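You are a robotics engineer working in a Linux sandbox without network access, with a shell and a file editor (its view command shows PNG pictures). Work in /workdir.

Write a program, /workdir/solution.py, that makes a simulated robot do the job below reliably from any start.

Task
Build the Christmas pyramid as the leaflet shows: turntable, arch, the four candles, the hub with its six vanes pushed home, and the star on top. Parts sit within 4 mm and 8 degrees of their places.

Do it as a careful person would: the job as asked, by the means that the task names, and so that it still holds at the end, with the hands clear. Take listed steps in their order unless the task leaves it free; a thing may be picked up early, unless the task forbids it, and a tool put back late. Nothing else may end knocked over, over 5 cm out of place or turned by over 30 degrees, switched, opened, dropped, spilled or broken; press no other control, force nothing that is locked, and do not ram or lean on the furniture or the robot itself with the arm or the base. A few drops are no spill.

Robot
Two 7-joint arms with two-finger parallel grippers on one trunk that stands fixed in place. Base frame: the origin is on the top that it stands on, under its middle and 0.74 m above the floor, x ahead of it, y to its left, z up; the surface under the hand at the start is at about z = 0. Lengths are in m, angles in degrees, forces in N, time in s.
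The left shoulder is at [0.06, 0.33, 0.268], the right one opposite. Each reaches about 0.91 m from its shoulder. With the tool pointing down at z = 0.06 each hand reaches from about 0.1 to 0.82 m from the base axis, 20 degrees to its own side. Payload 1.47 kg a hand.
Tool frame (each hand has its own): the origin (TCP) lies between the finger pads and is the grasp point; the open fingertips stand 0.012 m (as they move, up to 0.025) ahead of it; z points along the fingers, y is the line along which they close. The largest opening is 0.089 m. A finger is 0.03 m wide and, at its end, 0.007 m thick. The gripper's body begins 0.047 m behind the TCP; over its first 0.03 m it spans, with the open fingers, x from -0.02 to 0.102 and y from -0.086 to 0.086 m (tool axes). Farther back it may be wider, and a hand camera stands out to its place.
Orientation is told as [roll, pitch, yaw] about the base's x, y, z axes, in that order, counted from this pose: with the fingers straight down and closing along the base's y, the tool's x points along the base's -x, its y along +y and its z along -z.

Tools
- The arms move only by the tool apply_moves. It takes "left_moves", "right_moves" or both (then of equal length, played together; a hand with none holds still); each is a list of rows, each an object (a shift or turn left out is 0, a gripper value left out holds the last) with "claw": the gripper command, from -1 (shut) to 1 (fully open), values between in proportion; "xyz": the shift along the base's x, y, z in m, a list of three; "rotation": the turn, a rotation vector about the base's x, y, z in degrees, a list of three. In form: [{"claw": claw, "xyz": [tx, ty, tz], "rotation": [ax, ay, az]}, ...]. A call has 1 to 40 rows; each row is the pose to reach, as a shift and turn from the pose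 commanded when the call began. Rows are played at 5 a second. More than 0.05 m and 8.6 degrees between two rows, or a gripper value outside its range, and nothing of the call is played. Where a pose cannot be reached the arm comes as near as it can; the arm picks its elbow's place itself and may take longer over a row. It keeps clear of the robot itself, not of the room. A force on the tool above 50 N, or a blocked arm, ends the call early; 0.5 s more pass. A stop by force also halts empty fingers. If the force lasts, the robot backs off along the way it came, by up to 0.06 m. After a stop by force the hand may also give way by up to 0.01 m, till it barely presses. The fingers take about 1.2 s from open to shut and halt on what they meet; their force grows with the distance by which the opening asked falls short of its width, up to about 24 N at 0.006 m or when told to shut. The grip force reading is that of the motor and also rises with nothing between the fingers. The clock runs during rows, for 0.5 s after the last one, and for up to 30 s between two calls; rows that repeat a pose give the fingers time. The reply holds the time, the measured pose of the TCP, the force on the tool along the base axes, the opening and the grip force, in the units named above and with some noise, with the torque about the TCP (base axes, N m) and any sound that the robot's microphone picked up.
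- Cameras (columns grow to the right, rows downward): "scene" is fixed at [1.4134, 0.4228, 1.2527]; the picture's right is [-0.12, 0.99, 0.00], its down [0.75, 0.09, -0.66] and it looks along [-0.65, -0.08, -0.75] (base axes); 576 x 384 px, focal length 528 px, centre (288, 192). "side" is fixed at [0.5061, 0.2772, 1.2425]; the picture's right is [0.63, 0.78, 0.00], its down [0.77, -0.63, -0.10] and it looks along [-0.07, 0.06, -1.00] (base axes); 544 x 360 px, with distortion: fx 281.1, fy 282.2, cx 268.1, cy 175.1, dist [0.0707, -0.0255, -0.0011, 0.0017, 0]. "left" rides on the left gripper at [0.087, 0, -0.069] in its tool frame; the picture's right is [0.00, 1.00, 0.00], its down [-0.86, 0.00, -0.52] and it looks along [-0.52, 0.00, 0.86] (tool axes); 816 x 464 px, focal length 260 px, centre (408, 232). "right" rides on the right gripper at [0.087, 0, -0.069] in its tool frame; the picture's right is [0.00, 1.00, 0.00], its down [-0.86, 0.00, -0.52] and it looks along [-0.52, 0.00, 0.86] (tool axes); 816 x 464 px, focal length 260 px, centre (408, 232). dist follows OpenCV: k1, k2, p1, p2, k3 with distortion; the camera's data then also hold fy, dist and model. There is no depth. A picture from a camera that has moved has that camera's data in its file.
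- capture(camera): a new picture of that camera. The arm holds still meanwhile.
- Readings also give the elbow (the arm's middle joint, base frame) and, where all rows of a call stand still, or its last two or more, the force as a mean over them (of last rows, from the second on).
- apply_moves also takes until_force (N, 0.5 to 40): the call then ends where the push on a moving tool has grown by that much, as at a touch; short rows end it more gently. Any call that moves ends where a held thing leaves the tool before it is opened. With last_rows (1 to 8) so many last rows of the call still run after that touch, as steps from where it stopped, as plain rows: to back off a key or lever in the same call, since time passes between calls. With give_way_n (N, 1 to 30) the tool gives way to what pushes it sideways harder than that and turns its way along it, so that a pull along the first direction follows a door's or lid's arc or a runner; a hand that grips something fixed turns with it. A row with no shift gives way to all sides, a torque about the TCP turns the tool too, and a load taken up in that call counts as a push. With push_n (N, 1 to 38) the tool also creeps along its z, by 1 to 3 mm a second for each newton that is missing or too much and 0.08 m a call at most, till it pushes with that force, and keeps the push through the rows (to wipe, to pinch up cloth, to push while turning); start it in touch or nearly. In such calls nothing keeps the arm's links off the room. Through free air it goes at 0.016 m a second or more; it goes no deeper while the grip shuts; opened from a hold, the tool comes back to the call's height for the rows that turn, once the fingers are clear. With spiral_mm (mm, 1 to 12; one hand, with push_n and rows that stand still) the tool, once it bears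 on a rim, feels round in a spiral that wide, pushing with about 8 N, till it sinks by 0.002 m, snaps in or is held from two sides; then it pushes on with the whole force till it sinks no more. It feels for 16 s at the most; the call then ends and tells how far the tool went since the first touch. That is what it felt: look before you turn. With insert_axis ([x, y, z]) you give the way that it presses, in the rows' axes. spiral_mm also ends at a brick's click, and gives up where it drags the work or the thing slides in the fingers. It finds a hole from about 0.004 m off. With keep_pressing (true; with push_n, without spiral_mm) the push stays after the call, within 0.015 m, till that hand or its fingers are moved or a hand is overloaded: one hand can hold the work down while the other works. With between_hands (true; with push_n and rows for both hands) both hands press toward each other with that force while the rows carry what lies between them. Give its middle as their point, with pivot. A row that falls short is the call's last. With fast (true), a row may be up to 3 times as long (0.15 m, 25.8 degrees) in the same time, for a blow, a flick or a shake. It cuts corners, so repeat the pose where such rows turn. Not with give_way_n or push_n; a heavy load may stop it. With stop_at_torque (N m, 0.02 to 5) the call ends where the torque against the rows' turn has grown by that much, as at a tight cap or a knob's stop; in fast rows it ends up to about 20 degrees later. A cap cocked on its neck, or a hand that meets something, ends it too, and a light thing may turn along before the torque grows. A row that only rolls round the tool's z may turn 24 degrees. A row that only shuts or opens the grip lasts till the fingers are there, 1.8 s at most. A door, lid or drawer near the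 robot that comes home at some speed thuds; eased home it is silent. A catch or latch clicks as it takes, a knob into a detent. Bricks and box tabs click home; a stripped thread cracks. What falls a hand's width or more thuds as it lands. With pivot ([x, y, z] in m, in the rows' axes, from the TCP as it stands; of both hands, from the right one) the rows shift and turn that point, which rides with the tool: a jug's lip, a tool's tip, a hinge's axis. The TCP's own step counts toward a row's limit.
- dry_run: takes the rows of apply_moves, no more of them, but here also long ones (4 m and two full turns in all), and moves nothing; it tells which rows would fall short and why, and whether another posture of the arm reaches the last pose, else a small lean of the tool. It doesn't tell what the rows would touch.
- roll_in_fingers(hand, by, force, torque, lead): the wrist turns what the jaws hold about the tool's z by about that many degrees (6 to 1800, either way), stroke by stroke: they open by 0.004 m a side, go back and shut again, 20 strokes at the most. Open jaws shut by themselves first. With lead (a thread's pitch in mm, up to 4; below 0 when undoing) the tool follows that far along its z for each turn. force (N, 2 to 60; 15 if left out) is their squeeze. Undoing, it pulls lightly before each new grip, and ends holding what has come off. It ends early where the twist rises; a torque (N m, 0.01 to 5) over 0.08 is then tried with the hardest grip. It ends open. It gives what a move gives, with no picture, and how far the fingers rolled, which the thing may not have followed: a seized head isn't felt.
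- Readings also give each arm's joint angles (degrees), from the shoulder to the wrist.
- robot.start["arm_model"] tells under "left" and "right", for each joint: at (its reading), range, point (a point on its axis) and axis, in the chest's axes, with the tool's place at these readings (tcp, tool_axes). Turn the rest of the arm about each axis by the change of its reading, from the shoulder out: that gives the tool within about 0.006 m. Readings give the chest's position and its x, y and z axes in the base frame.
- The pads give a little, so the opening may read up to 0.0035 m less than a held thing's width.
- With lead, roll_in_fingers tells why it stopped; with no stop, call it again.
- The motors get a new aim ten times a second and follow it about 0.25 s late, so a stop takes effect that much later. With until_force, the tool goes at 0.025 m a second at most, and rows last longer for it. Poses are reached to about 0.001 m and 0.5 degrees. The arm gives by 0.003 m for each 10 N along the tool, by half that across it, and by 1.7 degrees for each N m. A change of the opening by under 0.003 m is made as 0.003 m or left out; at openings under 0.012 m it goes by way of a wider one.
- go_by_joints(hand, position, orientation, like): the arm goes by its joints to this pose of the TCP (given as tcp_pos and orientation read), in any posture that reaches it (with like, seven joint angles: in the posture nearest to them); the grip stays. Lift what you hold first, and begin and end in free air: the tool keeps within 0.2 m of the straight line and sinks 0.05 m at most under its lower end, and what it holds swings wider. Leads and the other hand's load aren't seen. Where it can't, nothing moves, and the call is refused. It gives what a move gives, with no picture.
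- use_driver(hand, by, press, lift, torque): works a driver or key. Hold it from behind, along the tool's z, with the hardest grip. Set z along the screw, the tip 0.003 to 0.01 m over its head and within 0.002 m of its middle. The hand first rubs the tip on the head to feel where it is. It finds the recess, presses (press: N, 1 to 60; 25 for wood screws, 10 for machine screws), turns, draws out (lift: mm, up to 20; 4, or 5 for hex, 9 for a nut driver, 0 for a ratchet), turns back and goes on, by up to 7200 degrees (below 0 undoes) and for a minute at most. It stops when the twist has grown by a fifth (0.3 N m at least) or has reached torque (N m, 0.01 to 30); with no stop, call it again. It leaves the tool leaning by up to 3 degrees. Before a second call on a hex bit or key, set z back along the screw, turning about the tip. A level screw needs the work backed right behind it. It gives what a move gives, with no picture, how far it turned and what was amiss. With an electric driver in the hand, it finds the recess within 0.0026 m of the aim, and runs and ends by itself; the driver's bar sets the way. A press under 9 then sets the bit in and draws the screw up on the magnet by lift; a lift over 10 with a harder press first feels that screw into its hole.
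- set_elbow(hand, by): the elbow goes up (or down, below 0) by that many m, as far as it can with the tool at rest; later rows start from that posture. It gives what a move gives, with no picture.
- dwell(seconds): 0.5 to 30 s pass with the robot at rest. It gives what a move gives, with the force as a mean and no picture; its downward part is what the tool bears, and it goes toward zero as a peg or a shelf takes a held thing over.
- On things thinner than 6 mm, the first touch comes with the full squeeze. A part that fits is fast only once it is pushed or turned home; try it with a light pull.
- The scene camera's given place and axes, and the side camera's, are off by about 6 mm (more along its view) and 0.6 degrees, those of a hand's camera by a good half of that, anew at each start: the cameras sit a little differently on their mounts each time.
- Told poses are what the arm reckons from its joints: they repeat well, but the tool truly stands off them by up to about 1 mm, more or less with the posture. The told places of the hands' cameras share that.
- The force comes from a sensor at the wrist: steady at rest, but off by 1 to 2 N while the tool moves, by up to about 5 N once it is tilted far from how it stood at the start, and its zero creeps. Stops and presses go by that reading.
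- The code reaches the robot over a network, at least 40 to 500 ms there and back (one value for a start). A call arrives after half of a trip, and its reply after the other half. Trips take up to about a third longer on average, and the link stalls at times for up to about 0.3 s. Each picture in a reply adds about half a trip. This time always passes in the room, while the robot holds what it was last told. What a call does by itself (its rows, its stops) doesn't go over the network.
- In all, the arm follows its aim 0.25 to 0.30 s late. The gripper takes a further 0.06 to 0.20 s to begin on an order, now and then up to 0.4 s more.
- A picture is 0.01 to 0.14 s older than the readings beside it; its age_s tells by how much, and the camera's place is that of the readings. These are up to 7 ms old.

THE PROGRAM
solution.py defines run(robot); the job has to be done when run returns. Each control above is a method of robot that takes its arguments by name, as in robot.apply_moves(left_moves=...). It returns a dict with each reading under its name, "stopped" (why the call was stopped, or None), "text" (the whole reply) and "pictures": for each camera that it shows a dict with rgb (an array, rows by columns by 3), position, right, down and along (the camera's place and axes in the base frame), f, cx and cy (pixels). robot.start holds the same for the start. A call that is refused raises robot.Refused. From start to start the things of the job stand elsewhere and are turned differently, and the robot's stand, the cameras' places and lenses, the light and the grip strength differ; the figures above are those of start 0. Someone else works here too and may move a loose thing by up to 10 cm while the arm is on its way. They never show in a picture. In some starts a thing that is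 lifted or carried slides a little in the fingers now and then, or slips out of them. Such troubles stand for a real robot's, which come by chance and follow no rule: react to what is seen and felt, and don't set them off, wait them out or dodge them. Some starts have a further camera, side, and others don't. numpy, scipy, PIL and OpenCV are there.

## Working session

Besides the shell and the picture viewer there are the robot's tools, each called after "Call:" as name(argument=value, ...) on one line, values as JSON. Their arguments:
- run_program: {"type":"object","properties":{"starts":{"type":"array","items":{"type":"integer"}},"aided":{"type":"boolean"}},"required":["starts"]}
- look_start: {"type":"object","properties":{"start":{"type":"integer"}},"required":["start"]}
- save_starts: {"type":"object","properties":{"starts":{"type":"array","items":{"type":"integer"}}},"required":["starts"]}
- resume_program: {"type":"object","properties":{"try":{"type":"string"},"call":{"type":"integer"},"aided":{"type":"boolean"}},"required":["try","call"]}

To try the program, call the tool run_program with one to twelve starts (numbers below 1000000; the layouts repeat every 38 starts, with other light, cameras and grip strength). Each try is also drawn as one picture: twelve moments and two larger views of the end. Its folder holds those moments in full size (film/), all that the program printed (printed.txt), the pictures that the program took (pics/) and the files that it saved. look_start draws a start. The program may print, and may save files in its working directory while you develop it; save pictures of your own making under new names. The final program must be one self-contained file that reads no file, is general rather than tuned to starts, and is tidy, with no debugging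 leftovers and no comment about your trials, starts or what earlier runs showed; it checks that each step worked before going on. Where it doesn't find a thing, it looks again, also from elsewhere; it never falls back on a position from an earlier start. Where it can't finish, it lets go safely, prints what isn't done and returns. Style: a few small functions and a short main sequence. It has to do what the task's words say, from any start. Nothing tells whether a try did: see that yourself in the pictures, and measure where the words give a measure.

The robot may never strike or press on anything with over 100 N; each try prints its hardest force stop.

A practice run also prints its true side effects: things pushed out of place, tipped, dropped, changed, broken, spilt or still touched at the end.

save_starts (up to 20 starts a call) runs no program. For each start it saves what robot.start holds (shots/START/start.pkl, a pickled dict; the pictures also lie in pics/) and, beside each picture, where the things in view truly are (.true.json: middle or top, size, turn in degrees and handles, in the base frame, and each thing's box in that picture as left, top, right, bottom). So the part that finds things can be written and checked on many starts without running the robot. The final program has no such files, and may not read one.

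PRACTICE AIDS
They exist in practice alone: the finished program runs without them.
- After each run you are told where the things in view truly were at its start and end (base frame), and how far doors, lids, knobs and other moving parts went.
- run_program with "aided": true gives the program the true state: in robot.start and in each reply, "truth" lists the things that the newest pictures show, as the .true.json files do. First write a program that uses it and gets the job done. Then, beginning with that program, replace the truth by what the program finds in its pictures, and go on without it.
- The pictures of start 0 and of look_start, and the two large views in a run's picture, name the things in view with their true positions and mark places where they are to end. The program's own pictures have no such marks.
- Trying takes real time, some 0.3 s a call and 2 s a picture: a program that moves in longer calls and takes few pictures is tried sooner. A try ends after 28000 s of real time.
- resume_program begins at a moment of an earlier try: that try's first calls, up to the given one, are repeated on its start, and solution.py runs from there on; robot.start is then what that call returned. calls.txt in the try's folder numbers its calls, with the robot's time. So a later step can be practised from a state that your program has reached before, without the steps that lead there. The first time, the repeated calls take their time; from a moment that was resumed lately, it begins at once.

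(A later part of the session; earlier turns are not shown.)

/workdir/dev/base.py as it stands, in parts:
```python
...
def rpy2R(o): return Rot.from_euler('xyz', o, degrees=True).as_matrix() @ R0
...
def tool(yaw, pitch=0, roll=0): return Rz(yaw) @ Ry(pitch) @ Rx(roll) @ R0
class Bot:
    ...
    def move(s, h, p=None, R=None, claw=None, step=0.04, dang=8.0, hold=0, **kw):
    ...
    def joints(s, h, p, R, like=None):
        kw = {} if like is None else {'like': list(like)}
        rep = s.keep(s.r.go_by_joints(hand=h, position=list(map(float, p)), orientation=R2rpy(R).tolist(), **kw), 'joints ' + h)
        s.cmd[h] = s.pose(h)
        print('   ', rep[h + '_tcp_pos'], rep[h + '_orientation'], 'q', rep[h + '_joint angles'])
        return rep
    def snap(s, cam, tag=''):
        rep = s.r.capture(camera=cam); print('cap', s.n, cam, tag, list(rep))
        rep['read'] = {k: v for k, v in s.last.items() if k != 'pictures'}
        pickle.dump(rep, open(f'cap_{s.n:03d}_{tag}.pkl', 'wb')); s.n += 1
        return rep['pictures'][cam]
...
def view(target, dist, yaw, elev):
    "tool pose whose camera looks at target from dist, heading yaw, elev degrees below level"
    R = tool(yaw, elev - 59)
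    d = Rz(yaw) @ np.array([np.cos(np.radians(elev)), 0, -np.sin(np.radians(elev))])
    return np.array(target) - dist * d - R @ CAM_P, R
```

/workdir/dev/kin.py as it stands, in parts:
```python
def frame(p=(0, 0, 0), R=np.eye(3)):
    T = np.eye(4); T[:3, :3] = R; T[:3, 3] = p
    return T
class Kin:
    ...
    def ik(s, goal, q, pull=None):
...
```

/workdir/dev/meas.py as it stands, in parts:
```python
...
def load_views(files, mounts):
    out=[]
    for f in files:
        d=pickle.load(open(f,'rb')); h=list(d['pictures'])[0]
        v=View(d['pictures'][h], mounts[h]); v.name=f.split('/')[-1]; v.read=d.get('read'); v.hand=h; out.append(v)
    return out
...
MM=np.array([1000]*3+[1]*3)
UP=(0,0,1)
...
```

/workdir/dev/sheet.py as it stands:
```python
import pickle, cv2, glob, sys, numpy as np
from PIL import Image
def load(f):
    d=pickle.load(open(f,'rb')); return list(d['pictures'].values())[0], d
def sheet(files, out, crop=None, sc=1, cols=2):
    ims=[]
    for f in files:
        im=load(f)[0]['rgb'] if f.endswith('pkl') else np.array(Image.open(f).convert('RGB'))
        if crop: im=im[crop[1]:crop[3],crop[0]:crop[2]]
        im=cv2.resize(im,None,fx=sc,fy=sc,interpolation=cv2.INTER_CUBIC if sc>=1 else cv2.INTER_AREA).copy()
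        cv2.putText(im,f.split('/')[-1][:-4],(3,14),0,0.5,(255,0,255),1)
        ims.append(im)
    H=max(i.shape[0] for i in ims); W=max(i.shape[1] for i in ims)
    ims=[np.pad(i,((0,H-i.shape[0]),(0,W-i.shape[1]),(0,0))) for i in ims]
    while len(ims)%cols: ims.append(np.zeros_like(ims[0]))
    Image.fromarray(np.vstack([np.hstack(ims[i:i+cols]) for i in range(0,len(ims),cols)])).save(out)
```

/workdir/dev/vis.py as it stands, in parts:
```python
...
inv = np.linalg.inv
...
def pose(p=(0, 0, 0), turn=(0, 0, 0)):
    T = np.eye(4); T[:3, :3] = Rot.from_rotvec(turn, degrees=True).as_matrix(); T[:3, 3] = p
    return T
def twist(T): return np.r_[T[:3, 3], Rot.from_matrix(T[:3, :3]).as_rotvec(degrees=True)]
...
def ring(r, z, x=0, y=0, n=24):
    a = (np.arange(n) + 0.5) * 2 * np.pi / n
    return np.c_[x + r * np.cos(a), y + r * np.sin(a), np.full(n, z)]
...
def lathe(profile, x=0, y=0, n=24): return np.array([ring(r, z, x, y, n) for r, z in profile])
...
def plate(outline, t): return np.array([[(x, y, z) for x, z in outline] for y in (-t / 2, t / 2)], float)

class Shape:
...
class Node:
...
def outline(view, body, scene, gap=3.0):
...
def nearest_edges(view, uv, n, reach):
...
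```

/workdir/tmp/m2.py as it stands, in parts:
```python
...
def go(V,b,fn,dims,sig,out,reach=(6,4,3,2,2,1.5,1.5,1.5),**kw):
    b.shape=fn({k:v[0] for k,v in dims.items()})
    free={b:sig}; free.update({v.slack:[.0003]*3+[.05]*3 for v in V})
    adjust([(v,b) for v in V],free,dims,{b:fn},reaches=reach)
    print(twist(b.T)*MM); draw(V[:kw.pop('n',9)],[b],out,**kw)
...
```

View /workdir/tmp/c.png

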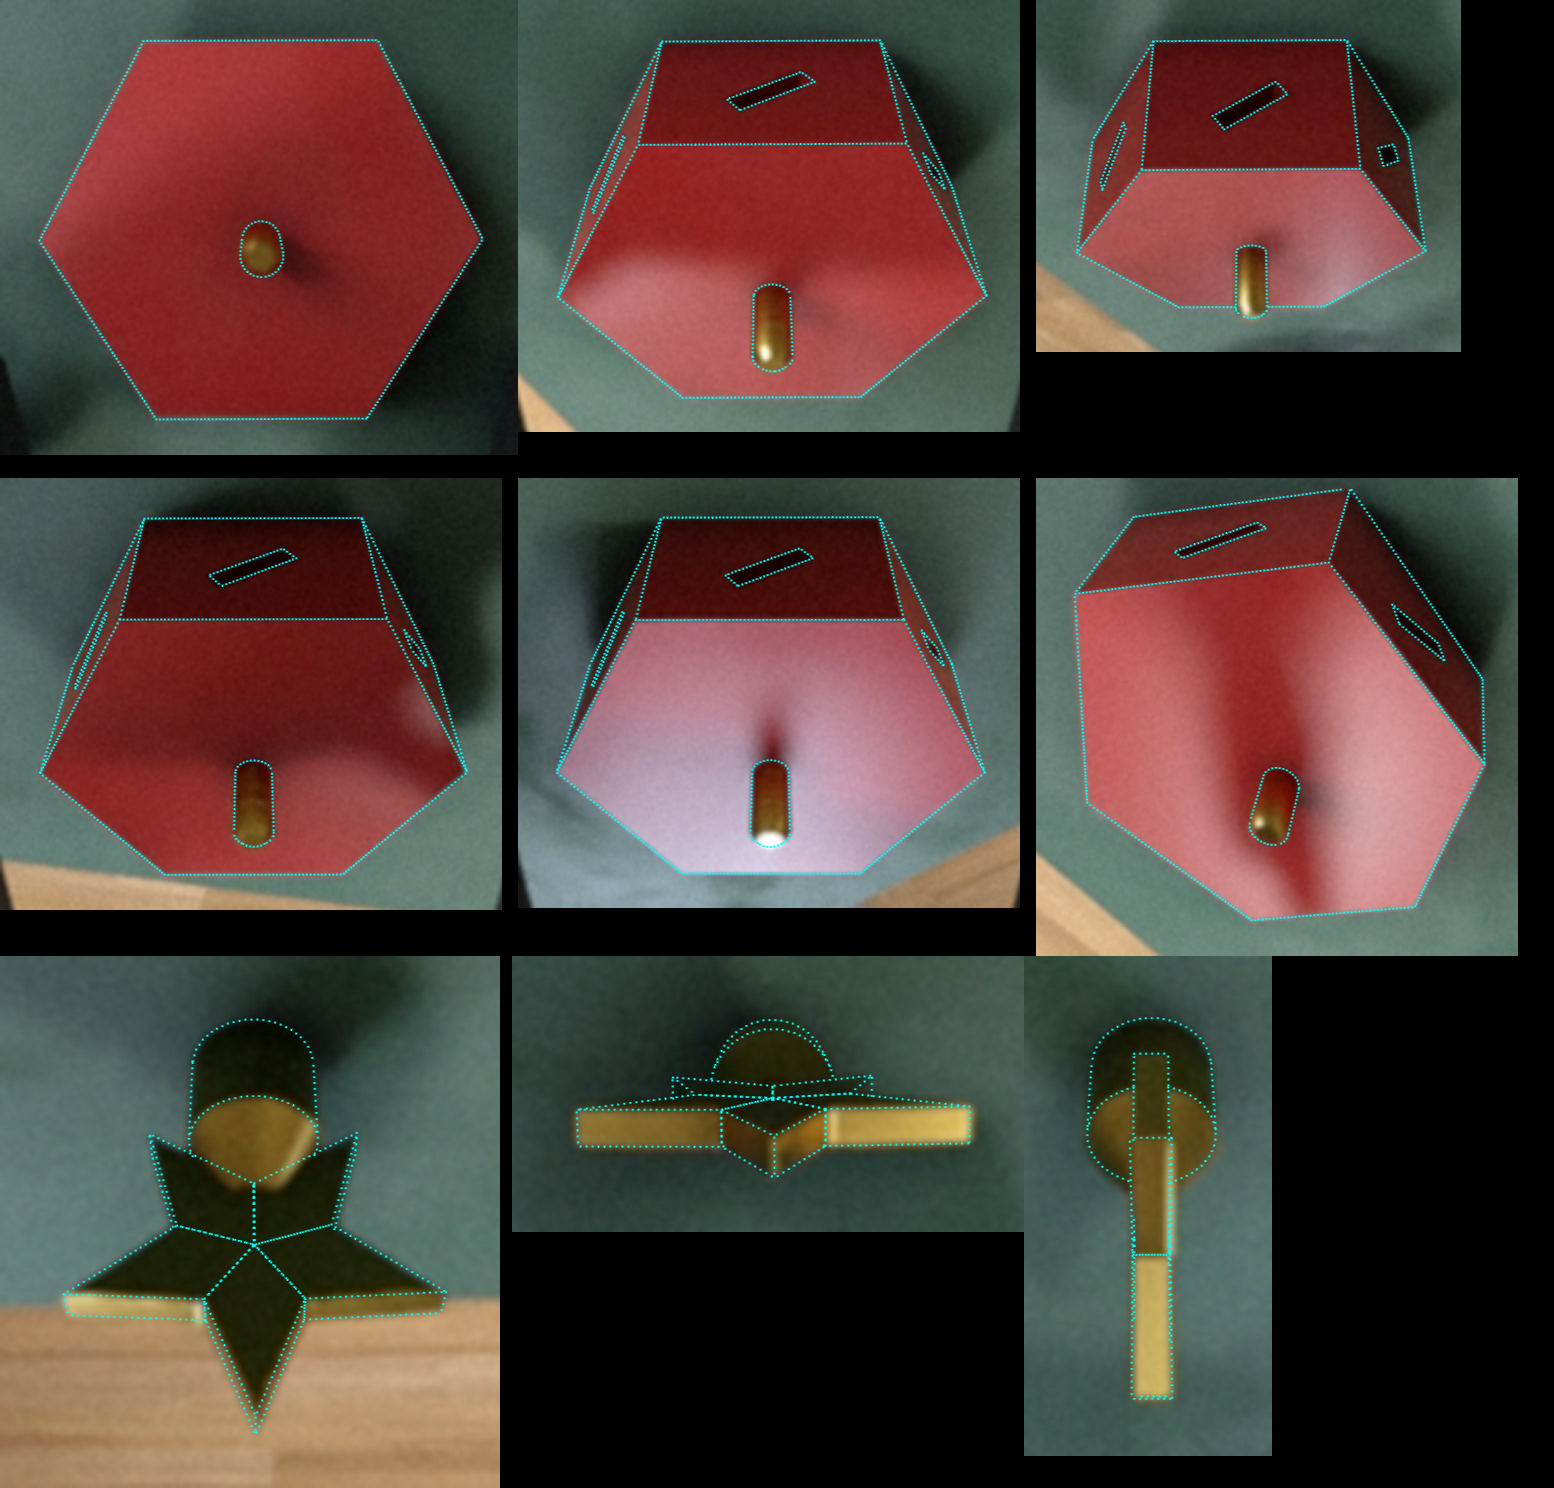

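```bash
cd /workdir; cat > tmp/m3.py <<'E'
import sys; sys.path.insert(0,'/workdir/dev'); sys.path.insert(0,'/workdir/tmp')
from m2 import *
r2='runs/006_start2/'; r0='runs/008_start0/'
def tt(d):
    so=[lathe([(3,0),(3,d['p0'])]),lathe([(d['R'],d['p0']),(d['R'],d['p1'])],n=48),lathe([(d['cr'],d['p1']),(d['cr'],d['c1']),(d['sr']+.3,d['c2'])]),lathe([(d['sr'],d['c2']),(d['sr'],d['top']-d['tc']),(d['tr'],d['top'])])]
    for k in range(3):
        x,y=d['tR']*np.cos(np.radians(120*k+d['ta'])),d['tR']*np.sin(np.radians(120*k+d['ta']))
        so+= [lathe([(d['r1'],d['z1']),(3,d['z1']+d['h'])],x,y),lathe([(d['r2'],d['z2']),(2,d['z2']+d['h'])],x,y),lathe([(d['r3'],d['z3']),(.3,d['z4'])],x,y)]
    return Shape(so)
V=load_views([r2+f for f in ('cap_010_tt.pkl','cap_009_tt.pkl','cap_008_tt.pkl','cap_017_vane.pkl','cap_002_hub.pkl','cap_012_base.pkl')],m2)
D=dict(p0=[27,4],p1=[33,4],R=[46,1],cr=[7,1],c1=[128,8],c2=[136,8],sr=[3,.5],top=[196,1],tc=[3,1],tr=[1.5,.5],tR=[30,3],ta=[90,20],r1=[11,2],z1=[40,4],h=[24,3],r2=[9,2],z2=[55,4],r3=[6.5,2],z3=[68,4],z4=[90,5])
b=Node(pose([.554,.129,0],[0,0,-54]))
best=None
for ta in (0,30,60,90):
    b.shape=tt({**{k:v[0] for k,v in D.items()},'ta':ta}); s=0
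    for v in V:
        e,t,P,uv,n=outline(v,b,[]); off,w=nearest_edges(v,uv,n,4); s+=(w*np.exp(-off**2/8)).mean()
    print(ta,s)
    if best is None or s>best[0]: best=(s,ta)
D['ta'][0]=best[1]
go(V,b,tt,D,[.002,.002,0,0,0,0],'tmp/a.png',reach=(8,8,6,6,4,4,3,2,2,1.5,1.5),sc=3,cols=4,n=4,size=(210,240))
def arch(d):
    x0,x1,t=d['x0'],d['x1'],d['t']
    so=[plate([(-d['tw'],d['z4']),(d['tw'],d['z4']),(d['tw'],d['top']),(-d['tw'],d['top'])],t)]
    for i in(-1,1):
        so+=[plate([(i*x0,0),(i*x1,0),(i*x1,d['z1']),(i*x0,d['z0'])],t),plate([(i*x0,d['z0']),(i*x1,d['z1']),(i*d['tw'],d['top']),(i*d['tw'],d['z4'])],t)]
    return Shape(so,[(ring(d['hr'],d['top']),UP)])
V=load_views([r2+'cap_016_arch.pkl',r2+'cap_015_arch.pkl',r2+'cap_014_base.pkl'],m2)
D=dict(x0=[58,1],x1=[70,1],t=[14,1],tw=[15,3],z4=[150,4],top=[164,1],z1=[108,6],z0=[103,6],hr=[3.6,1])
go(V,Node(pose([.141,.098,.012],[0,0,53])),arch,D,[.002,.002,0,1,1,2],'tmp/b.png',reach=(8,8,6,6,4,4,3,2,2,1.5,1.5),sc=3,cols=2,n=2)
V=load_views([r0+'cap_017_arch.pkl',r0+'cap_018_tt.pkl',r0+'cap_016_tt.pkl'],m0)
go(V,Node(pose([.134,.191,.012],[0,0,48])),arch,D,[.002,.002,0,1,1,2],'tmp/d.png',reach=(4,4,3,2,2,1.5,1.5),sc=3,cols=3)
E
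time python3 tmp/m3.py; cat > tmp/vs.py <<'E'
import sys
from PIL import Image
I=[Image.open(f) for f in sys.argv[2:]];c=Image.new('RGB',(max(i.width for i in I),sum(i.height for i in I)));y=0
for i in I: c.paste(i,(0,y));y+=i.height
if c.width>1800: c=c.resize((1800,int(c.height*1800/c.width)),Image.LANCZOS)
c.save(sys.argv[1])
E
python3 tmp/vs.py tmp/c.png tmp/a.png tmp/b.png
```

```text
0 2.7472619569061107
30 2.5905350461235592
60 2.659552489552321
90 2.946314840179184
points 2501 median |r| 0.271
p0=25.64(0.22) p1=25.63(0.21) R=45.78(0.06) cr=6.71(0.04) c1=127.53(1.07) c2=136.42(0.60) sr=2.59(0.09) top=196.00(0.43) tc=3.06(0.90) tr=1.64(0.25) tR=30.92(0.05) ta=90.46(0.09) r1=12.18(0.05) z1=32.69(0.22) h=37.23(0.68) r2=1.47(0.36) z2=56.52(0.78) r3=6.81(0.06) z3=64.89(0.20) z4=81.80(0.35)
[553.355 130.165   0.      0.      0.    -54.   ]
points 1030 median |r| 0.146
x0=57.70(0.15) x1=69.57(0.13) t=13.83(0.09) tw=16.14(0.10) z4=150.23(0.35) top=164.48(0.32) z1=106.93(0.25) z0=101.58(0.38) hr=3.55(0.10)
[140.306  99.264  12.001   0.149   0.017  53.039]
points 1188 median |r| 0.185
x0=58.21(0.14) x1=69.98(0.16) t=13.75(0.17) tw=16.01(0.10) z4=149.56(0.41) top=163.66(0.37) z1=104.94(0.37) z0=99.71(0.42) hr=3.56(0.20)
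[135.083 190.737  12.      0.498   0.221  47.616]
real	0m4.183s
user	0m5.789s
sys	0m0.132s
```

View /workdir/tmp/c.png

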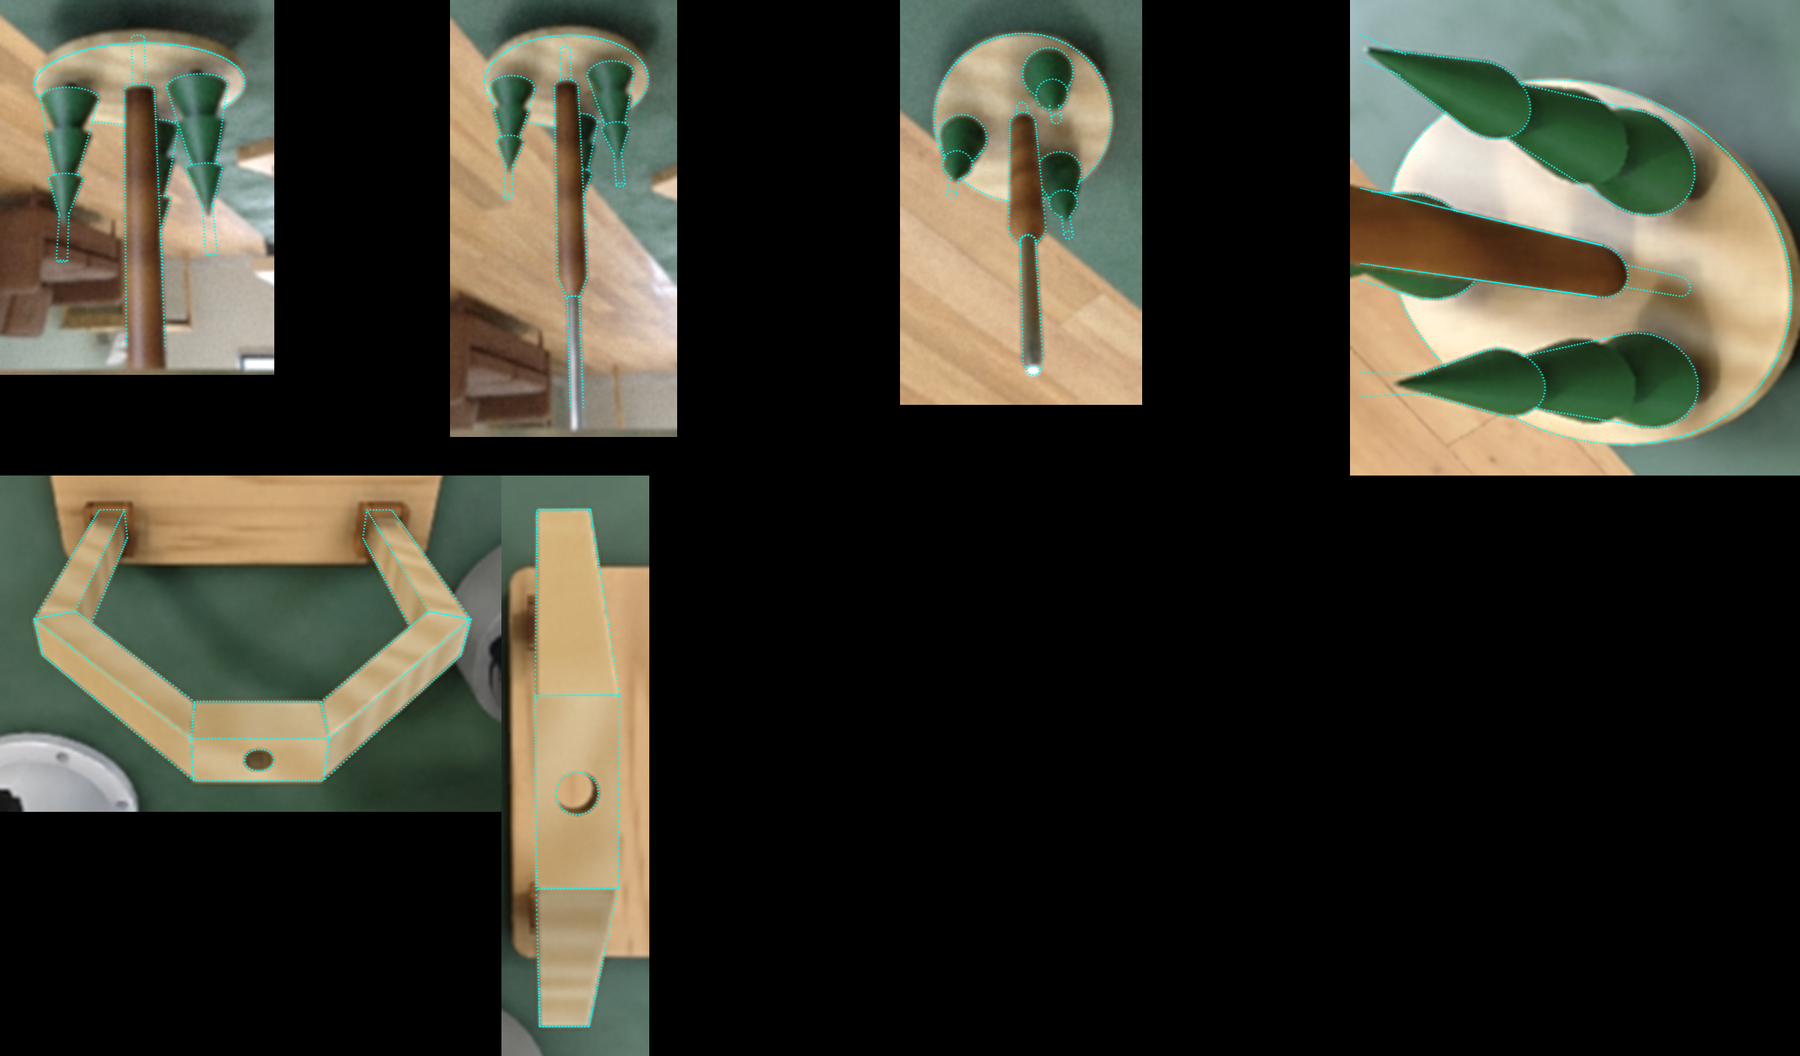

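```bash
cd /workdir; cat > tmp/m4.py <<'E'
import sys; sys.path.insert(0,'/workdir/dev'); sys.path.insert(0,'/workdir/tmp')
from m2 import *
r2='runs/006_start2/'; r0='runs/008_start0/'
def tt(d):
    so=[lathe([(3,0),(3,d['p0'])]),lathe([(d['R'],d['p0']),(d['R'],d['p1'])],n=48),lathe([(d['cr'],d['p1']),(d['cr'],d['c1']),(d['sr']+.3,d['c2'])]),lathe([(d['sr'],d['c2']),(d['sr'],d['top']-d['tc']),(d['tr'],d['top'])])]
    for k in range(3):
        x,y=d['tR']*np.cos(np.radians(120*k+90)),d['tR']*np.sin(np.radians(120*k+90))
        so+= [lathe([(d['r1'],d['z1']),(d['q1'],d['z2'])],x,y),lathe([(d['r2'],d['z2']),(d['q2'],d['z3'])],x,y),lathe([(d['r3'],d['z3']),(.3,d['z4'])],x,y)]
    return Shape(so)
D=dict(p0=[20,1],p1=[26,1],R=[46,1],cr=[7,1],c1=[128,8],c2=[136,8],sr=[3,.5],top=[196,0],tc=[3,1],tr=[1.5,.5],tR=[31,1],r1=[12.5,1],z1=[33,2],q1=[6,1],r2=[10,1],z2=[49,2],q2=[4,1],r3=[7,1],z3=[65,2],z4=[82,2])
V=load_views([r2+f for f in ('cap_010_tt.pkl','cap_009_tt.pkl','cap_008_tt.pkl','cap_017_vane.pkl','cap_002_hub.pkl','cap_012_base.pkl')],m2)
go(V,Node(pose([.5534,.130,0],[0,0,-54])),tt,D,[.002,.002,0,0,0,2],'tmp/a.png',reach=(3,3,2,2,1.5,1.5),sc=3,cols=4,n=4,size=(210,240))
V=load_views([r0+f for f in ('cap_018_tt.pkl','cap_016_tt.pkl','cap_017_arch.pkl')],m0)
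go(V,Node(pose([.151,.069,0.012],[0,0,-40])),tt,D,[.002,.002,0,0,0,2],'tmp/a.png',reach=(3,3,2,2,1.5,1.5),sc=3,cols=4,n=4,size=(210,300))
def vane_solids(d):
    return [plate([(-d['w0'],d['z0']),(d['w0'],d['z0']),(d['w1'],d['z1']),(d['w2'],86),(-d['w2'],86),(-d['w1'],d['z1'])],d['t']),box(2*d['w0'],d['t'],0,d['z0'])]
def rbox(w,d,z0,z1,r):
    a=np.radians([0,45,90]); P=np.vstack([np.c_[i*(w/2-r)+r*np.cos(a+k*np.pi/2),j*(d/2-r)+r*np.sin(a+k*np.pi/2)] for k,(i,j) in enumerate(((1,1),(-1,1),(-1,-1),(1,-1)))])
    return np.array([np.c_[P,np.full(len(P),z)] for z in(z0,z1)])
def rack(d):
    so=[rbox(d['L'],d['W'],0,d['H'],d['r'])]
    for x in(-60,0,60):
        for y in(-25,25):
            so+=[s+[x,y,12] for s in vane_solids(d)]+[box(d['sw'],d['sd'],d['H'],d['sz'],x,y)]
    return Shape(so)
V=load_views([r0+'cap_000_vane.pkl',r0+'cap_001_vane.pkl'],m0)
D=dict(w0=[6,1],z0=[14,3],w1=[21,1],z1=[76,3],w2=[15,2],t=[3,.5],L=[190,10],W=[95,8],H=[12,.5],r=[6,2],sw=[20,2],sd=[11,2],sz=[24,2])
go(V,Node(pose([.6695,.339,0],[0,0,50])),rack,D,[.002,.002,0,0,0,2],'tmp/b.png',reach=(10,8,6,4,3,3,2,2,1.5,1.5),sc=2.5,cols=2,size=(400,330))
def crack(d):
    so=[rbox(d['L'],d['W'],0,d['H'],d['r'])]
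    for x in(-63,-21,21,63):
        so+=[lathe([(d['cr'],12),(d['cr'],d['c1']),(d['r2'],d['c2'])],x),lathe([(.6,d['c2']),(.6,86)],x,n=6),lathe([(d['sr'],d['H']),(d['sr'],d['sz'])],x)]
    return Shape(so)
V=load_views([r0+'cap_004_cand.pkl',r0+'cap_005_cand.pkl'],m0)
D=dict(L=[170,2],W=[55,2],H=[12,.5],r=[6,2],cr=[7,.5],c1=[74,3],c2=[81,2],r2=[1.5,1],sr=[11,1],sz=[24,1])
go(V,Node(pose([.548,.423,0],[0,0,45])),crack,D,[.002,.002,0,0,0,2],'tmp/d.png',reach=(8,6,4,3,3,2,2,1.5,1.5),sc=2.5,cols=2)
E
time python3 tmp/m4.py; python3 tmp/vs.py tmp/c.png tmp/b.png tmp/d.png
```

```text
points 2440 median |r| 0.207
p0=20.09(0.21) p1=25.65(0.21) R=45.76(0.06) cr=6.69(0.03) c1=127.40(1.05) c2=136.33(0.56) sr=2.60(0.09) tc=3.03(0.91) tr=1.57(0.27) tR=30.90(0.04) r1=12.23(0.05) z1=32.79(0.21) q1=4.63(0.23) r2=9.77(0.06) z2=48.07(0.20) q2=3.36(0.18) r3=6.80(0.05) z3=64.88(0.19) z4=81.80(0.25)
[553.443 130.251   0.      0.      0.    -53.512]
points 1334 median |r| 0.165
p0=20.79(0.48) p1=25.38(0.44) R=45.97(0.11) cr=6.87(0.06) c1=127.95(0.49) c2=135.66(0.34) sr=2.92(0.04) tc=4.45(0.38) tr=1.19(0.14) tR=30.90(0.08) r1=12.37(0.08) z1=32.92(0.46) q1=4.70(0.87) r2=9.89(0.10) z2=48.10(0.49) q2=3.39(0.55) r3=6.89(0.09) z3=64.76(0.45) z4=81.87(0.53)
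[152.269  68.856  12.      0.      0.    -39.47 ]
points 2247 median |r| 0.277
w0=7.03(0.56) z0=11.95(2.51) w1=20.84(0.09) z1=73.53(0.25) w2=13.72(0.15) t=0.08(0.05) L=187.86(0.31) W=100.17(0.15) H=12.76(0.27) r=6.70(0.40) sw=14.77(0.17) sd=10.38(0.24) sz=24.40(0.32)
[670.419 339.435   0.      0.      0.     49.858]
points 1063 median |r| 0.142
L=169.60(0.22) W=54.64(0.12) H=11.40(0.25) r=6.91(0.34) cr=6.96(0.04) c1=77.92(0.30) c2=86.90(0.26) r2=1.26(0.13) sr=8.75(0.07) sz=24.16(0.32)
[547.323 424.504   0.      0.      0.     45.342]
real	0m5.195s
user	0m7.073s
sys	0m0.137s
```

View /workdir/tmp/c.png

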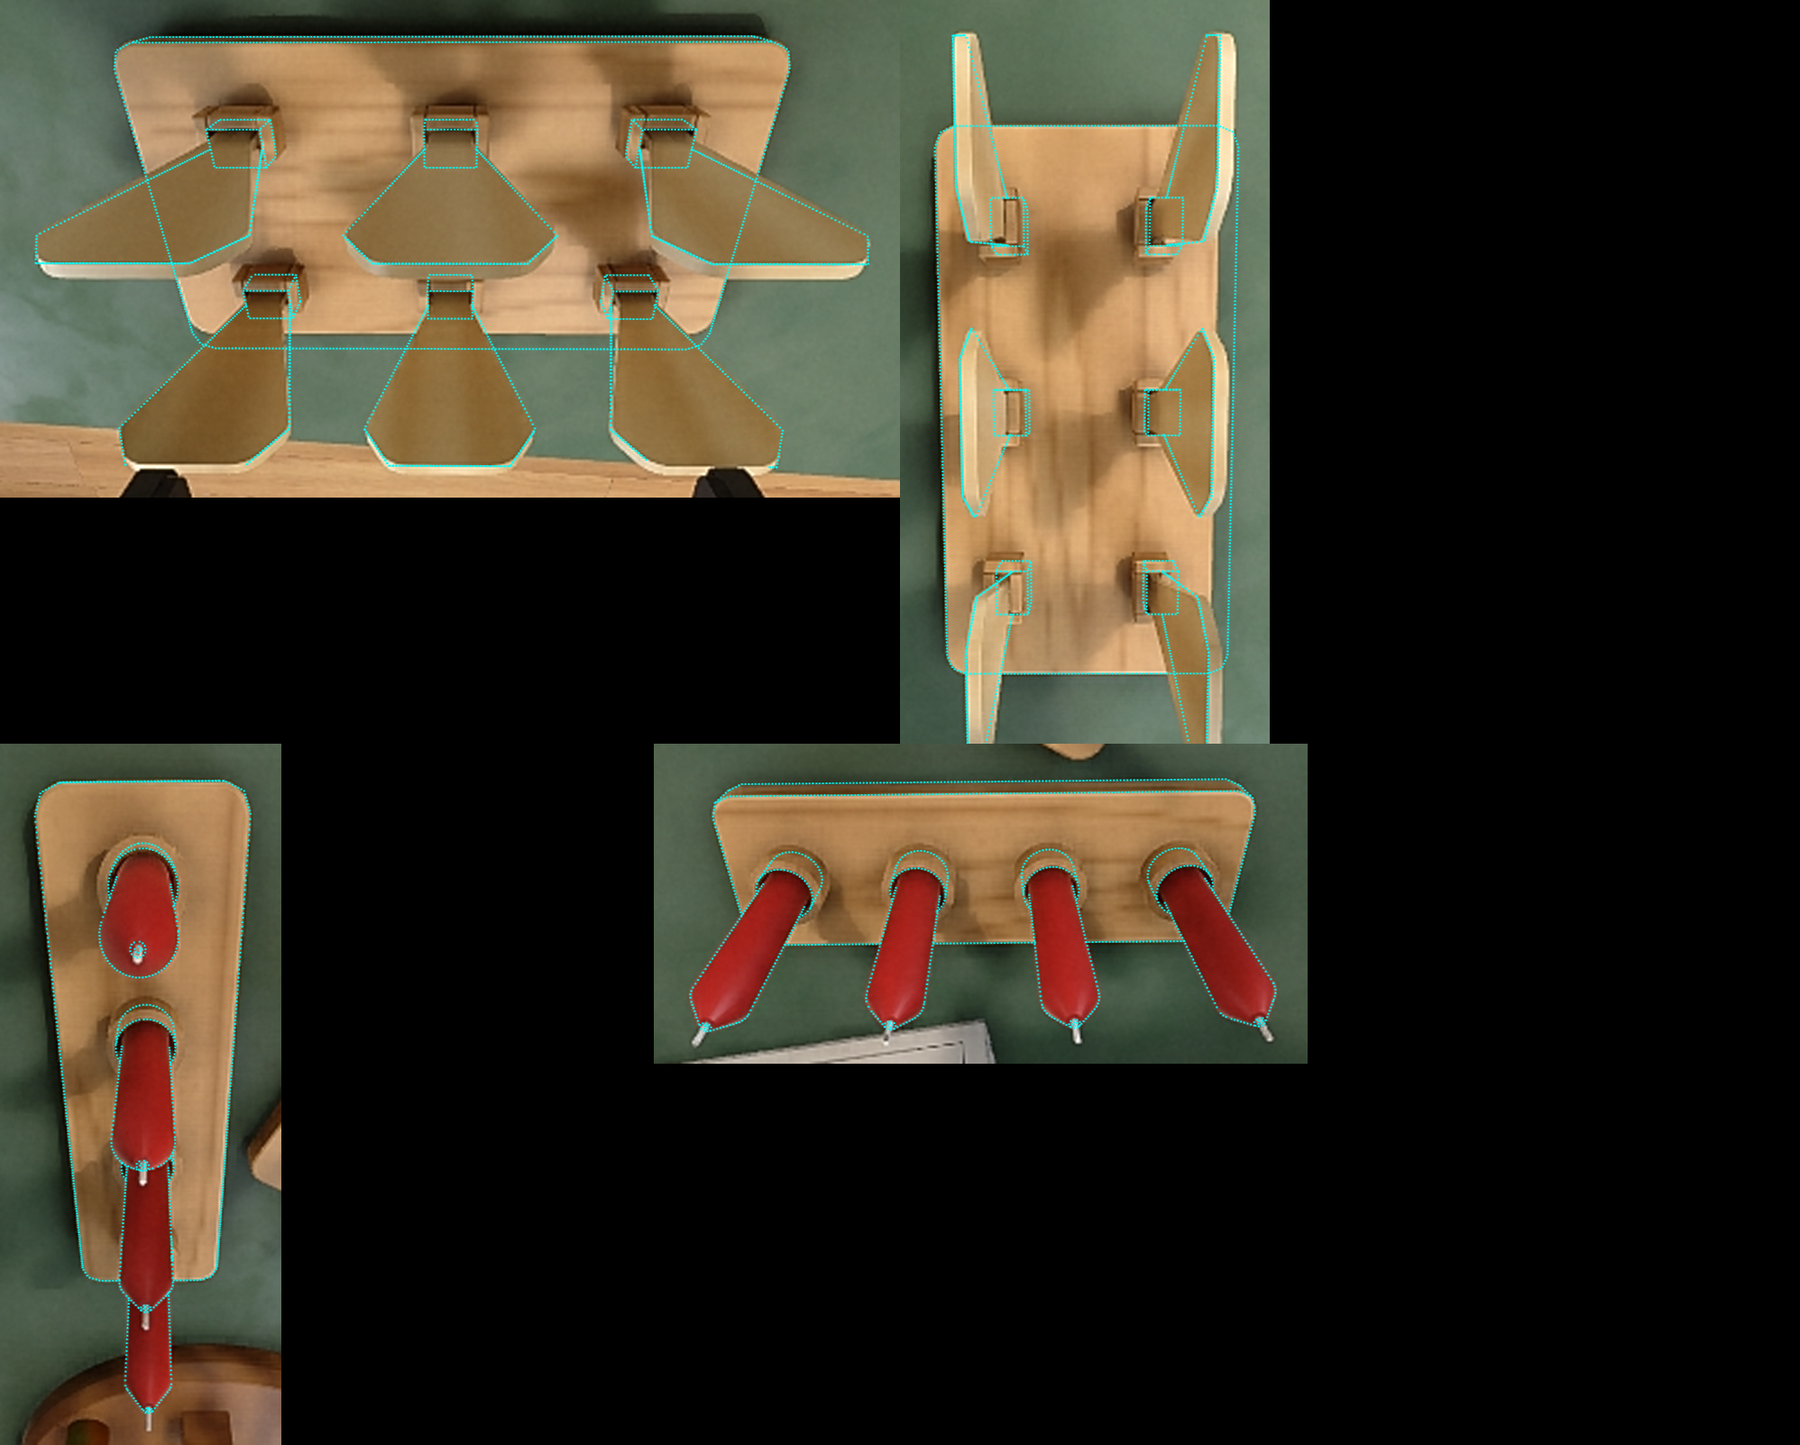

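```bash
cd /workdir; cat > tmp/m5.py <<'E'
import sys; sys.path.insert(0,'/workdir/dev')
from meas import *
import base as B
hub = [0.412, 0.026, 0.015]; star = [0.236, -0.185, 0.025]; base=[0.4,0.237,0.03]
L2=[(hub, 0.10, 29, 80),(hub, 0.10, 29, 45),(hub, 0.12, 29, 30),(hub, 0.10, -31, 45),(hub, 0.10, -91, 45),(star, 0.11, -46, 40),(star, 0.11, -46, 80),(star, 0.11, -136, 45),([0.554, 0.129, 0.12], 0.2, 0, 60),None,None,(base, 0.15, -45, 85),(base, 0.15, -135, 85),(base, 0.15, -225, 85),(base, 0.17, -225, 50)]
L0=[None]*6+[(base, 0.15, -225, 85),(base, 0.15, -135, 85),(base, 0.15, -45, 85),(base, 0.17, -45, 55),(base, 0.17, -135, 55),(base, 0.17, -225, 55),(base, 0.12, -225, 45),(base, 0.15, -90, 85),(base, 0.15, -180, 85),(base, 0.17, -225, 55)]
a=np.arcsin(.517)
CAM=np.eye(4); CAM[:3,:3]=np.c_[[0,1,0],[-np.cos(a),0,-np.sin(a)],[-np.sin(a),0,np.cos(a)]]; CAM[:3,3]=[.0868,0,-.0698]
for run,L in(('runs/006_start2/',L2),('runs/008_start0/',L0)):
    for f,l in zip(sorted(glob.glob(run+'cap*.pkl')),L):
        if l is None: continue
        v=load_views([f],{'left':None,'right':None})[0]
        p,R=B.view(*l); C=np.eye(4); C[:3,:3]=R; C[:3,3]=p
        Rd=np.eye(4); Rd[:3,:3]=B.rpy2R(v.read[v.hand+'_orientation']); Rd[:3,3]=v.read[v.hand+'_tcp_pos']
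        T=v.told@inv(CAM)
        print(v.hand[0],'cam-cmd',(twist(inv(C)@T)*MM).round(2),' read-cmd',(twist(inv(C)@Rd)*MM).round(2))
E
python3 tmp/m5.py
```

```text
r cam-cmd [-0.08  0.22  0.28 -0.11 -0.16 -0.1 ]  read-cmd [-0.15  0.08  0.03 -0.    0.   -0.  ]
r cam-cmd [ 0.2  -0.38  0.38  0.03 -0.12  0.07]  read-cmd [ 0.53 -0.29  0.6   0.1  -0.1   0.  ]
r cam-cmd [-0.18  0.13  0.27 -0.06 -0.24  0.1 ]  read-cmd [-0.19  0.24  0.37  0.05 -0.2   0.09]
r cam-cmd [ 0.11  0.42  0.28 -0.02  0.15 -0.09]  read-cmd [-0.07  0.71  0.13  0.08  0.1  -0.1 ]
r cam-cmd [ 0.63  0.02  0.35  0.25  0.03 -0.11]  read-cmd [ 0.92  0.41 -0.02  0.2  -0.1   0.  ]
r cam-cmd [-0.04 -0.33  0.73 -0.03 -0.14  0.01]  read-cmd [ 0.18  0.07  0.24  0.1  -0.3   0.  ]
r cam-cmd [-0.02 -0.29  0.44 -0.05 -0.19  0.01]  read-cmd [-0.32  0.09 -0.19 -0.04 -0.2   0.09]
r cam-cmd [-0.6   0.1   0.54 -0.03  0.15 -0.18]  read-cmd [-0.12  0.41  0.11 -0.12  0.   -0.1 ]
r cam-cmd [ 4.28 -4.33  0.36  0.13 -0.21  1.36]  read-cmd [ 3.78 -4.3  -0.04  0.28 -0.3   1.4 ]
l cam-cmd [ 1.19  0.28 -0.19 -0.08 -0.07 -0.26]  read-cmd [ 0.88  0.07 -0.16 -0.01 -0.1  -0.18]
l cam-cmd [ 0.79  0.22 -0.69  0.16  0.21 -0.08]  read-cmd [ 0.24 -0.21 -0.47 -0.    0.2  -0.  ]
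l cam-cmd [10.76  0.93  6.04  1.27 -0.06 -1.31]  read-cmd [10.23  1.27  6.63  1.16 -0.01 -1.35]
l cam-cmd [-0.24 -0.66 -0.46  0.34 -0.14 -0.21]  read-cmd [ 0.24 -0.49 -0.05  0.27 -0.1  -0.2 ]
l cam-cmd [-0.06  0.19 -0.6  -0.12 -0.08 -0.26]  read-cmd [-0.55  0.    0.04 -0.07  0.   -0.27]
l cam-cmd [ 0.33 -0.48 -0.64  0.13  0.02 -0.12]  read-cmd [ 0.19  0.35 -0.05  0.09  0.1  -0.18]
l cam-cmd [ 0.69  0.2  -0.24 -0.08  0.15 -0.21]  read-cmd [-0.17  0.57  0.22 -0.12  0.1  -0.36]
l cam-cmd [ 0.16  0.08 -0.57  0.09 -0.08  0.02]  read-cmd [-0.17  0.35  0.11 -0.11 -0.1  -0.1 ]
l cam-cmd [-0.38 -0.02 -1.14  0.16 -0.21  0.16]  read-cmd [ 0.1  -0.07 -0.11  0.11 -0.1   0.2 ]
l cam-cmd [-0.19 -0.01 -0.73 -0.32 -0.   -0.07]  read-cmd [ 0.31 -0.14 -0.13 -0.2   0.1   0.  ]
l cam-cmd [-1.15 -0.28 -0.42 -0.06  0.14 -0.14]  read-cmd [-0.25 -0.42  0.22  0.05  0.2  -0.19]
r cam-cmd [ 0.04 -0.16  0.4   0.24 -0.03 -0.02]  read-cmd [ 0.22 -0.5   0.63  0.24 -0.1  -0.09]
r cam-cmd [ 0.49 -0.   -0.26  0.05 -0.25  0.03]  read-cmd [ 0.21 -0.2  -0.48  0.06 -0.1   0.09]
r cam-cmd [ 0.06  0.03 -0.05 -0.15  0.12 -0.18]  read-cmd [-0.52  0.42  0.13 -0.01  0.2  -0.2 ]
```

```bash
cd /workdir; cat > dev/ex4.py <<'E'
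def run(robot):
    import io, contextlib
    with contextlib.redirect_stdout(open('log.txt','w')): run2(robot)
def run2(robot):
    np.set_printoptions(precision=4,suppress=True,linewidth=150)
    b = Bot(robot)
    K = {h: Kin(robot.start, h) for h in ('left', 'right')}
    def go(h, p, R, pull=None):
        q = K[h].ik(frame(p, R), b.last[h + '_joint angles'], pull)
        print('want', q)
        try: return b.joints(h, p, R, q)
        except robot.Refused as e: print('refused', e)
    go('right', [0.35, -0.1, 0.3], tool(0))
    # vane at 0.612, 0.309, leaning 3 degrees
    n = np.array([np.cos(np.radians(-40)), np.sin(np.radians(-40)), 0])
    v = np.array([0.612, 0.309, 0.1]) + 0.0015 * n
    go('left', [v[0], v[1], 0.2], tool(-130))
    b.move('left', v + [0, 0, 0.04], claw=-0.4, hold=5); b.snap('left', 'hover')
    b.move('left', v + [0, 0, -0.005], step=0.01, hold=1); b.snap('left', 'around')
    r = b.move('left', claw=-1, hold=3); print(r['text'])
    b.move('left', v + [0, 0, 0.15], step=0.02); b.snap('left', 'held')
    P = np.array([0.5, 0.1, 0.25])
    p, R = view(P + [0, 0, -0.02], 0.2, 40, 20)
    go('right', p, R)
    for yaw in (-130, -170, -220, -50):
        go('left', P, tool(yaw)); b.snap('right', 'grip')
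    go('left', P, tool(-50))
    p, R = view(P + [0, 0, -0.06], 0.15, 40, 20); go('right', p, R); b.snap('right', 'vane')
    go('right', [0.35, -0.1, 0.3], tool(0))
    # hub
    go('right', [0.272, 0.009, 0.12], tool(-50)); b.snap('right', 'hover')
    b.move('right', [0.272, 0.009, 0.03], step=0.02)
    r = b.move('right', claw=-1, hold=3); print(r['text'])
    b.move('right', [0.272, 0.009, 0.2], step=0.03); b.snap('right', 'held')
    P = np.array([0.45, 0.0, 0.3])
    go('right', P, tool(40, -70))
    p, R = view(P + [0.02, 0.02, 0], 0.2, -140, 10); go('left', p, R); b.snap('left', 'hub')
    go('right', P, tool(-50)); b.snap('left', 'grip')
    p, R = view(P + [0.0, 0.0, 0.1], 0.3, -140, 10); go('left', p, R); b.snap('left', 'grip')
    go('right', P, tool(-140)); b.snap('left', 'grip')
    b.snap('scene', 'scene')
E
cat dev/base.py dev/kin.py dev/ex4.py > solution.py
```

```text
(no output)
```

Call:
run_program(starts=[0], aided=true)

```text
start 0: the program ran to its end; ended at 47 s after 38 calls; force stops 0; side effects: pyramid hub is still touched; pyramid vane is still touched; picture: runs/009_start0/film.png
truly, at the start (base frame, m): pyramid turntable middle [0.151, 0.069, 0.11], turned -40.0 degrees; pyramid arch middle [0.134, 0.191, 0.094], turned 48.0 degrees; pyramid hub middle [0.272, 0.009, 0.019], turned 10.0 degrees; pyramid star middle [0.114, -0.109, 0.026], turned 44.0 degrees; pyramid vane middle [0.65, 0.277, 0.055], turned -40.0 degrees; pyramid vane middle [0.689, 0.323, 0.055], turned -40.0 degrees; pyramid vane middle [0.727, 0.369, 0.055], turned -40.0 degrees; pyramid vane middle [0.612, 0.309, 0.055], turned -40.0 degrees; pyramid vane middle [0.65, 0.355, 0.055], turned -40.0 degrees; pyramid vane middle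 [0.689, 0.401, 0.055], turned -40.0 degrees; pyramid candle middle [0.504, 0.378, 0.049], turned 45.0 degrees; pyramid candle middle [0.533, 0.408, 0.049], turned 45.0 degrees; pyramid candle middle [0.563, 0.438, 0.049], turned 45.0 degrees; pyramid candle middle [0.592, 0.468, 0.049], turned 45.0 degrees; candle block middle [0.548, 0.423, 0.012], turned 45.0 degrees; leaflet middle [0.539, 0.702, 0.133], turned 55.0 degrees
truly, at the end (base frame, m): pyramid turntable middle [0.151, 0.069, 0.11], turned -40.0 degrees; pyramid arch middle [0.134, 0.191, 0.094], turned 48.0 degrees; pyramid hub middle [0.468, 0.012, 0.316], turned 126.0 degrees; pyramid star middle [0.114, -0.109, 0.026], turned 44.0 degrees; pyramid vane middle [0.654, 0.274, 0.055], turned -39.0 degrees; pyramid vane middle [0.691, 0.321, 0.055], turned -39.0 degrees; pyramid vane middle [0.729, 0.368, 0.055], turned -39.0 degrees; pyramid vane middle [0.515, 0.058, 0.329], turned 40.0 degrees; pyramid vane middle [0.652, 0.353, 0.055], turned -39.0 degrees; pyramid vane middle [0.69, 0.4, 0.055], turned -39.0 degrees; pyramid candle middle [0.504, 0.378, 0.049], turned 45.0 degrees; pyramid candle middle [0.533, 0.408, 0.049], turned 45.0 degrees; pyramid candle middle [0.563, 0.438, 0.049], turned 45.0 degrees; pyramid candle middle [0.592, 0.468, 0.049], turned 45.0 degrees; pyramid base middle [0.4, 0.237, 0.019], turned 45.0 degrees
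```

```bash
cd /workdir; grep -i "width\|gripper_force\|refus\|sound\|want None" runs/009_start0/log.txt | head; python3 - <<'E'
import sys; sys.path.insert(0,'dev')
from sheet import *
r='runs/009_start0/'
f=sorted(glob.glob(r+'cap*.pkl')); print([x[-14:] for x in f])
sheet([f[i] for i in (1,2,3,5,7,9,10,11,12)],'tmp/a.png',crop=(128,0,688,464),sc=1,cols=3)
E
```

```text
left_width: 0.0032
left_gripper_force: 20.9
right_width: 0.0887
right_gripper_force: 0.1
refused it found no way there; nothing moved
left_width: 0.0032
left_gripper_force: 20.6
right_width: 0.0648
right_gripper_force: 23.2
want None
['_000_hover.pkl', '001_around.pkl', 'p_002_held.pkl', 'p_003_grip.pkl', 'p_004_grip.pkl', 'p_005_grip.pkl', 'p_006_grip.pkl', 'p_007_vane.pkl', '_008_hover.pkl', 'p_009_held.pkl', 'ap_010_hub.pkl', 'p_011_grip.pkl', 'p_012_grip.pkl', 'p_013_grip.pkl', '_014_scene.pkl']
```

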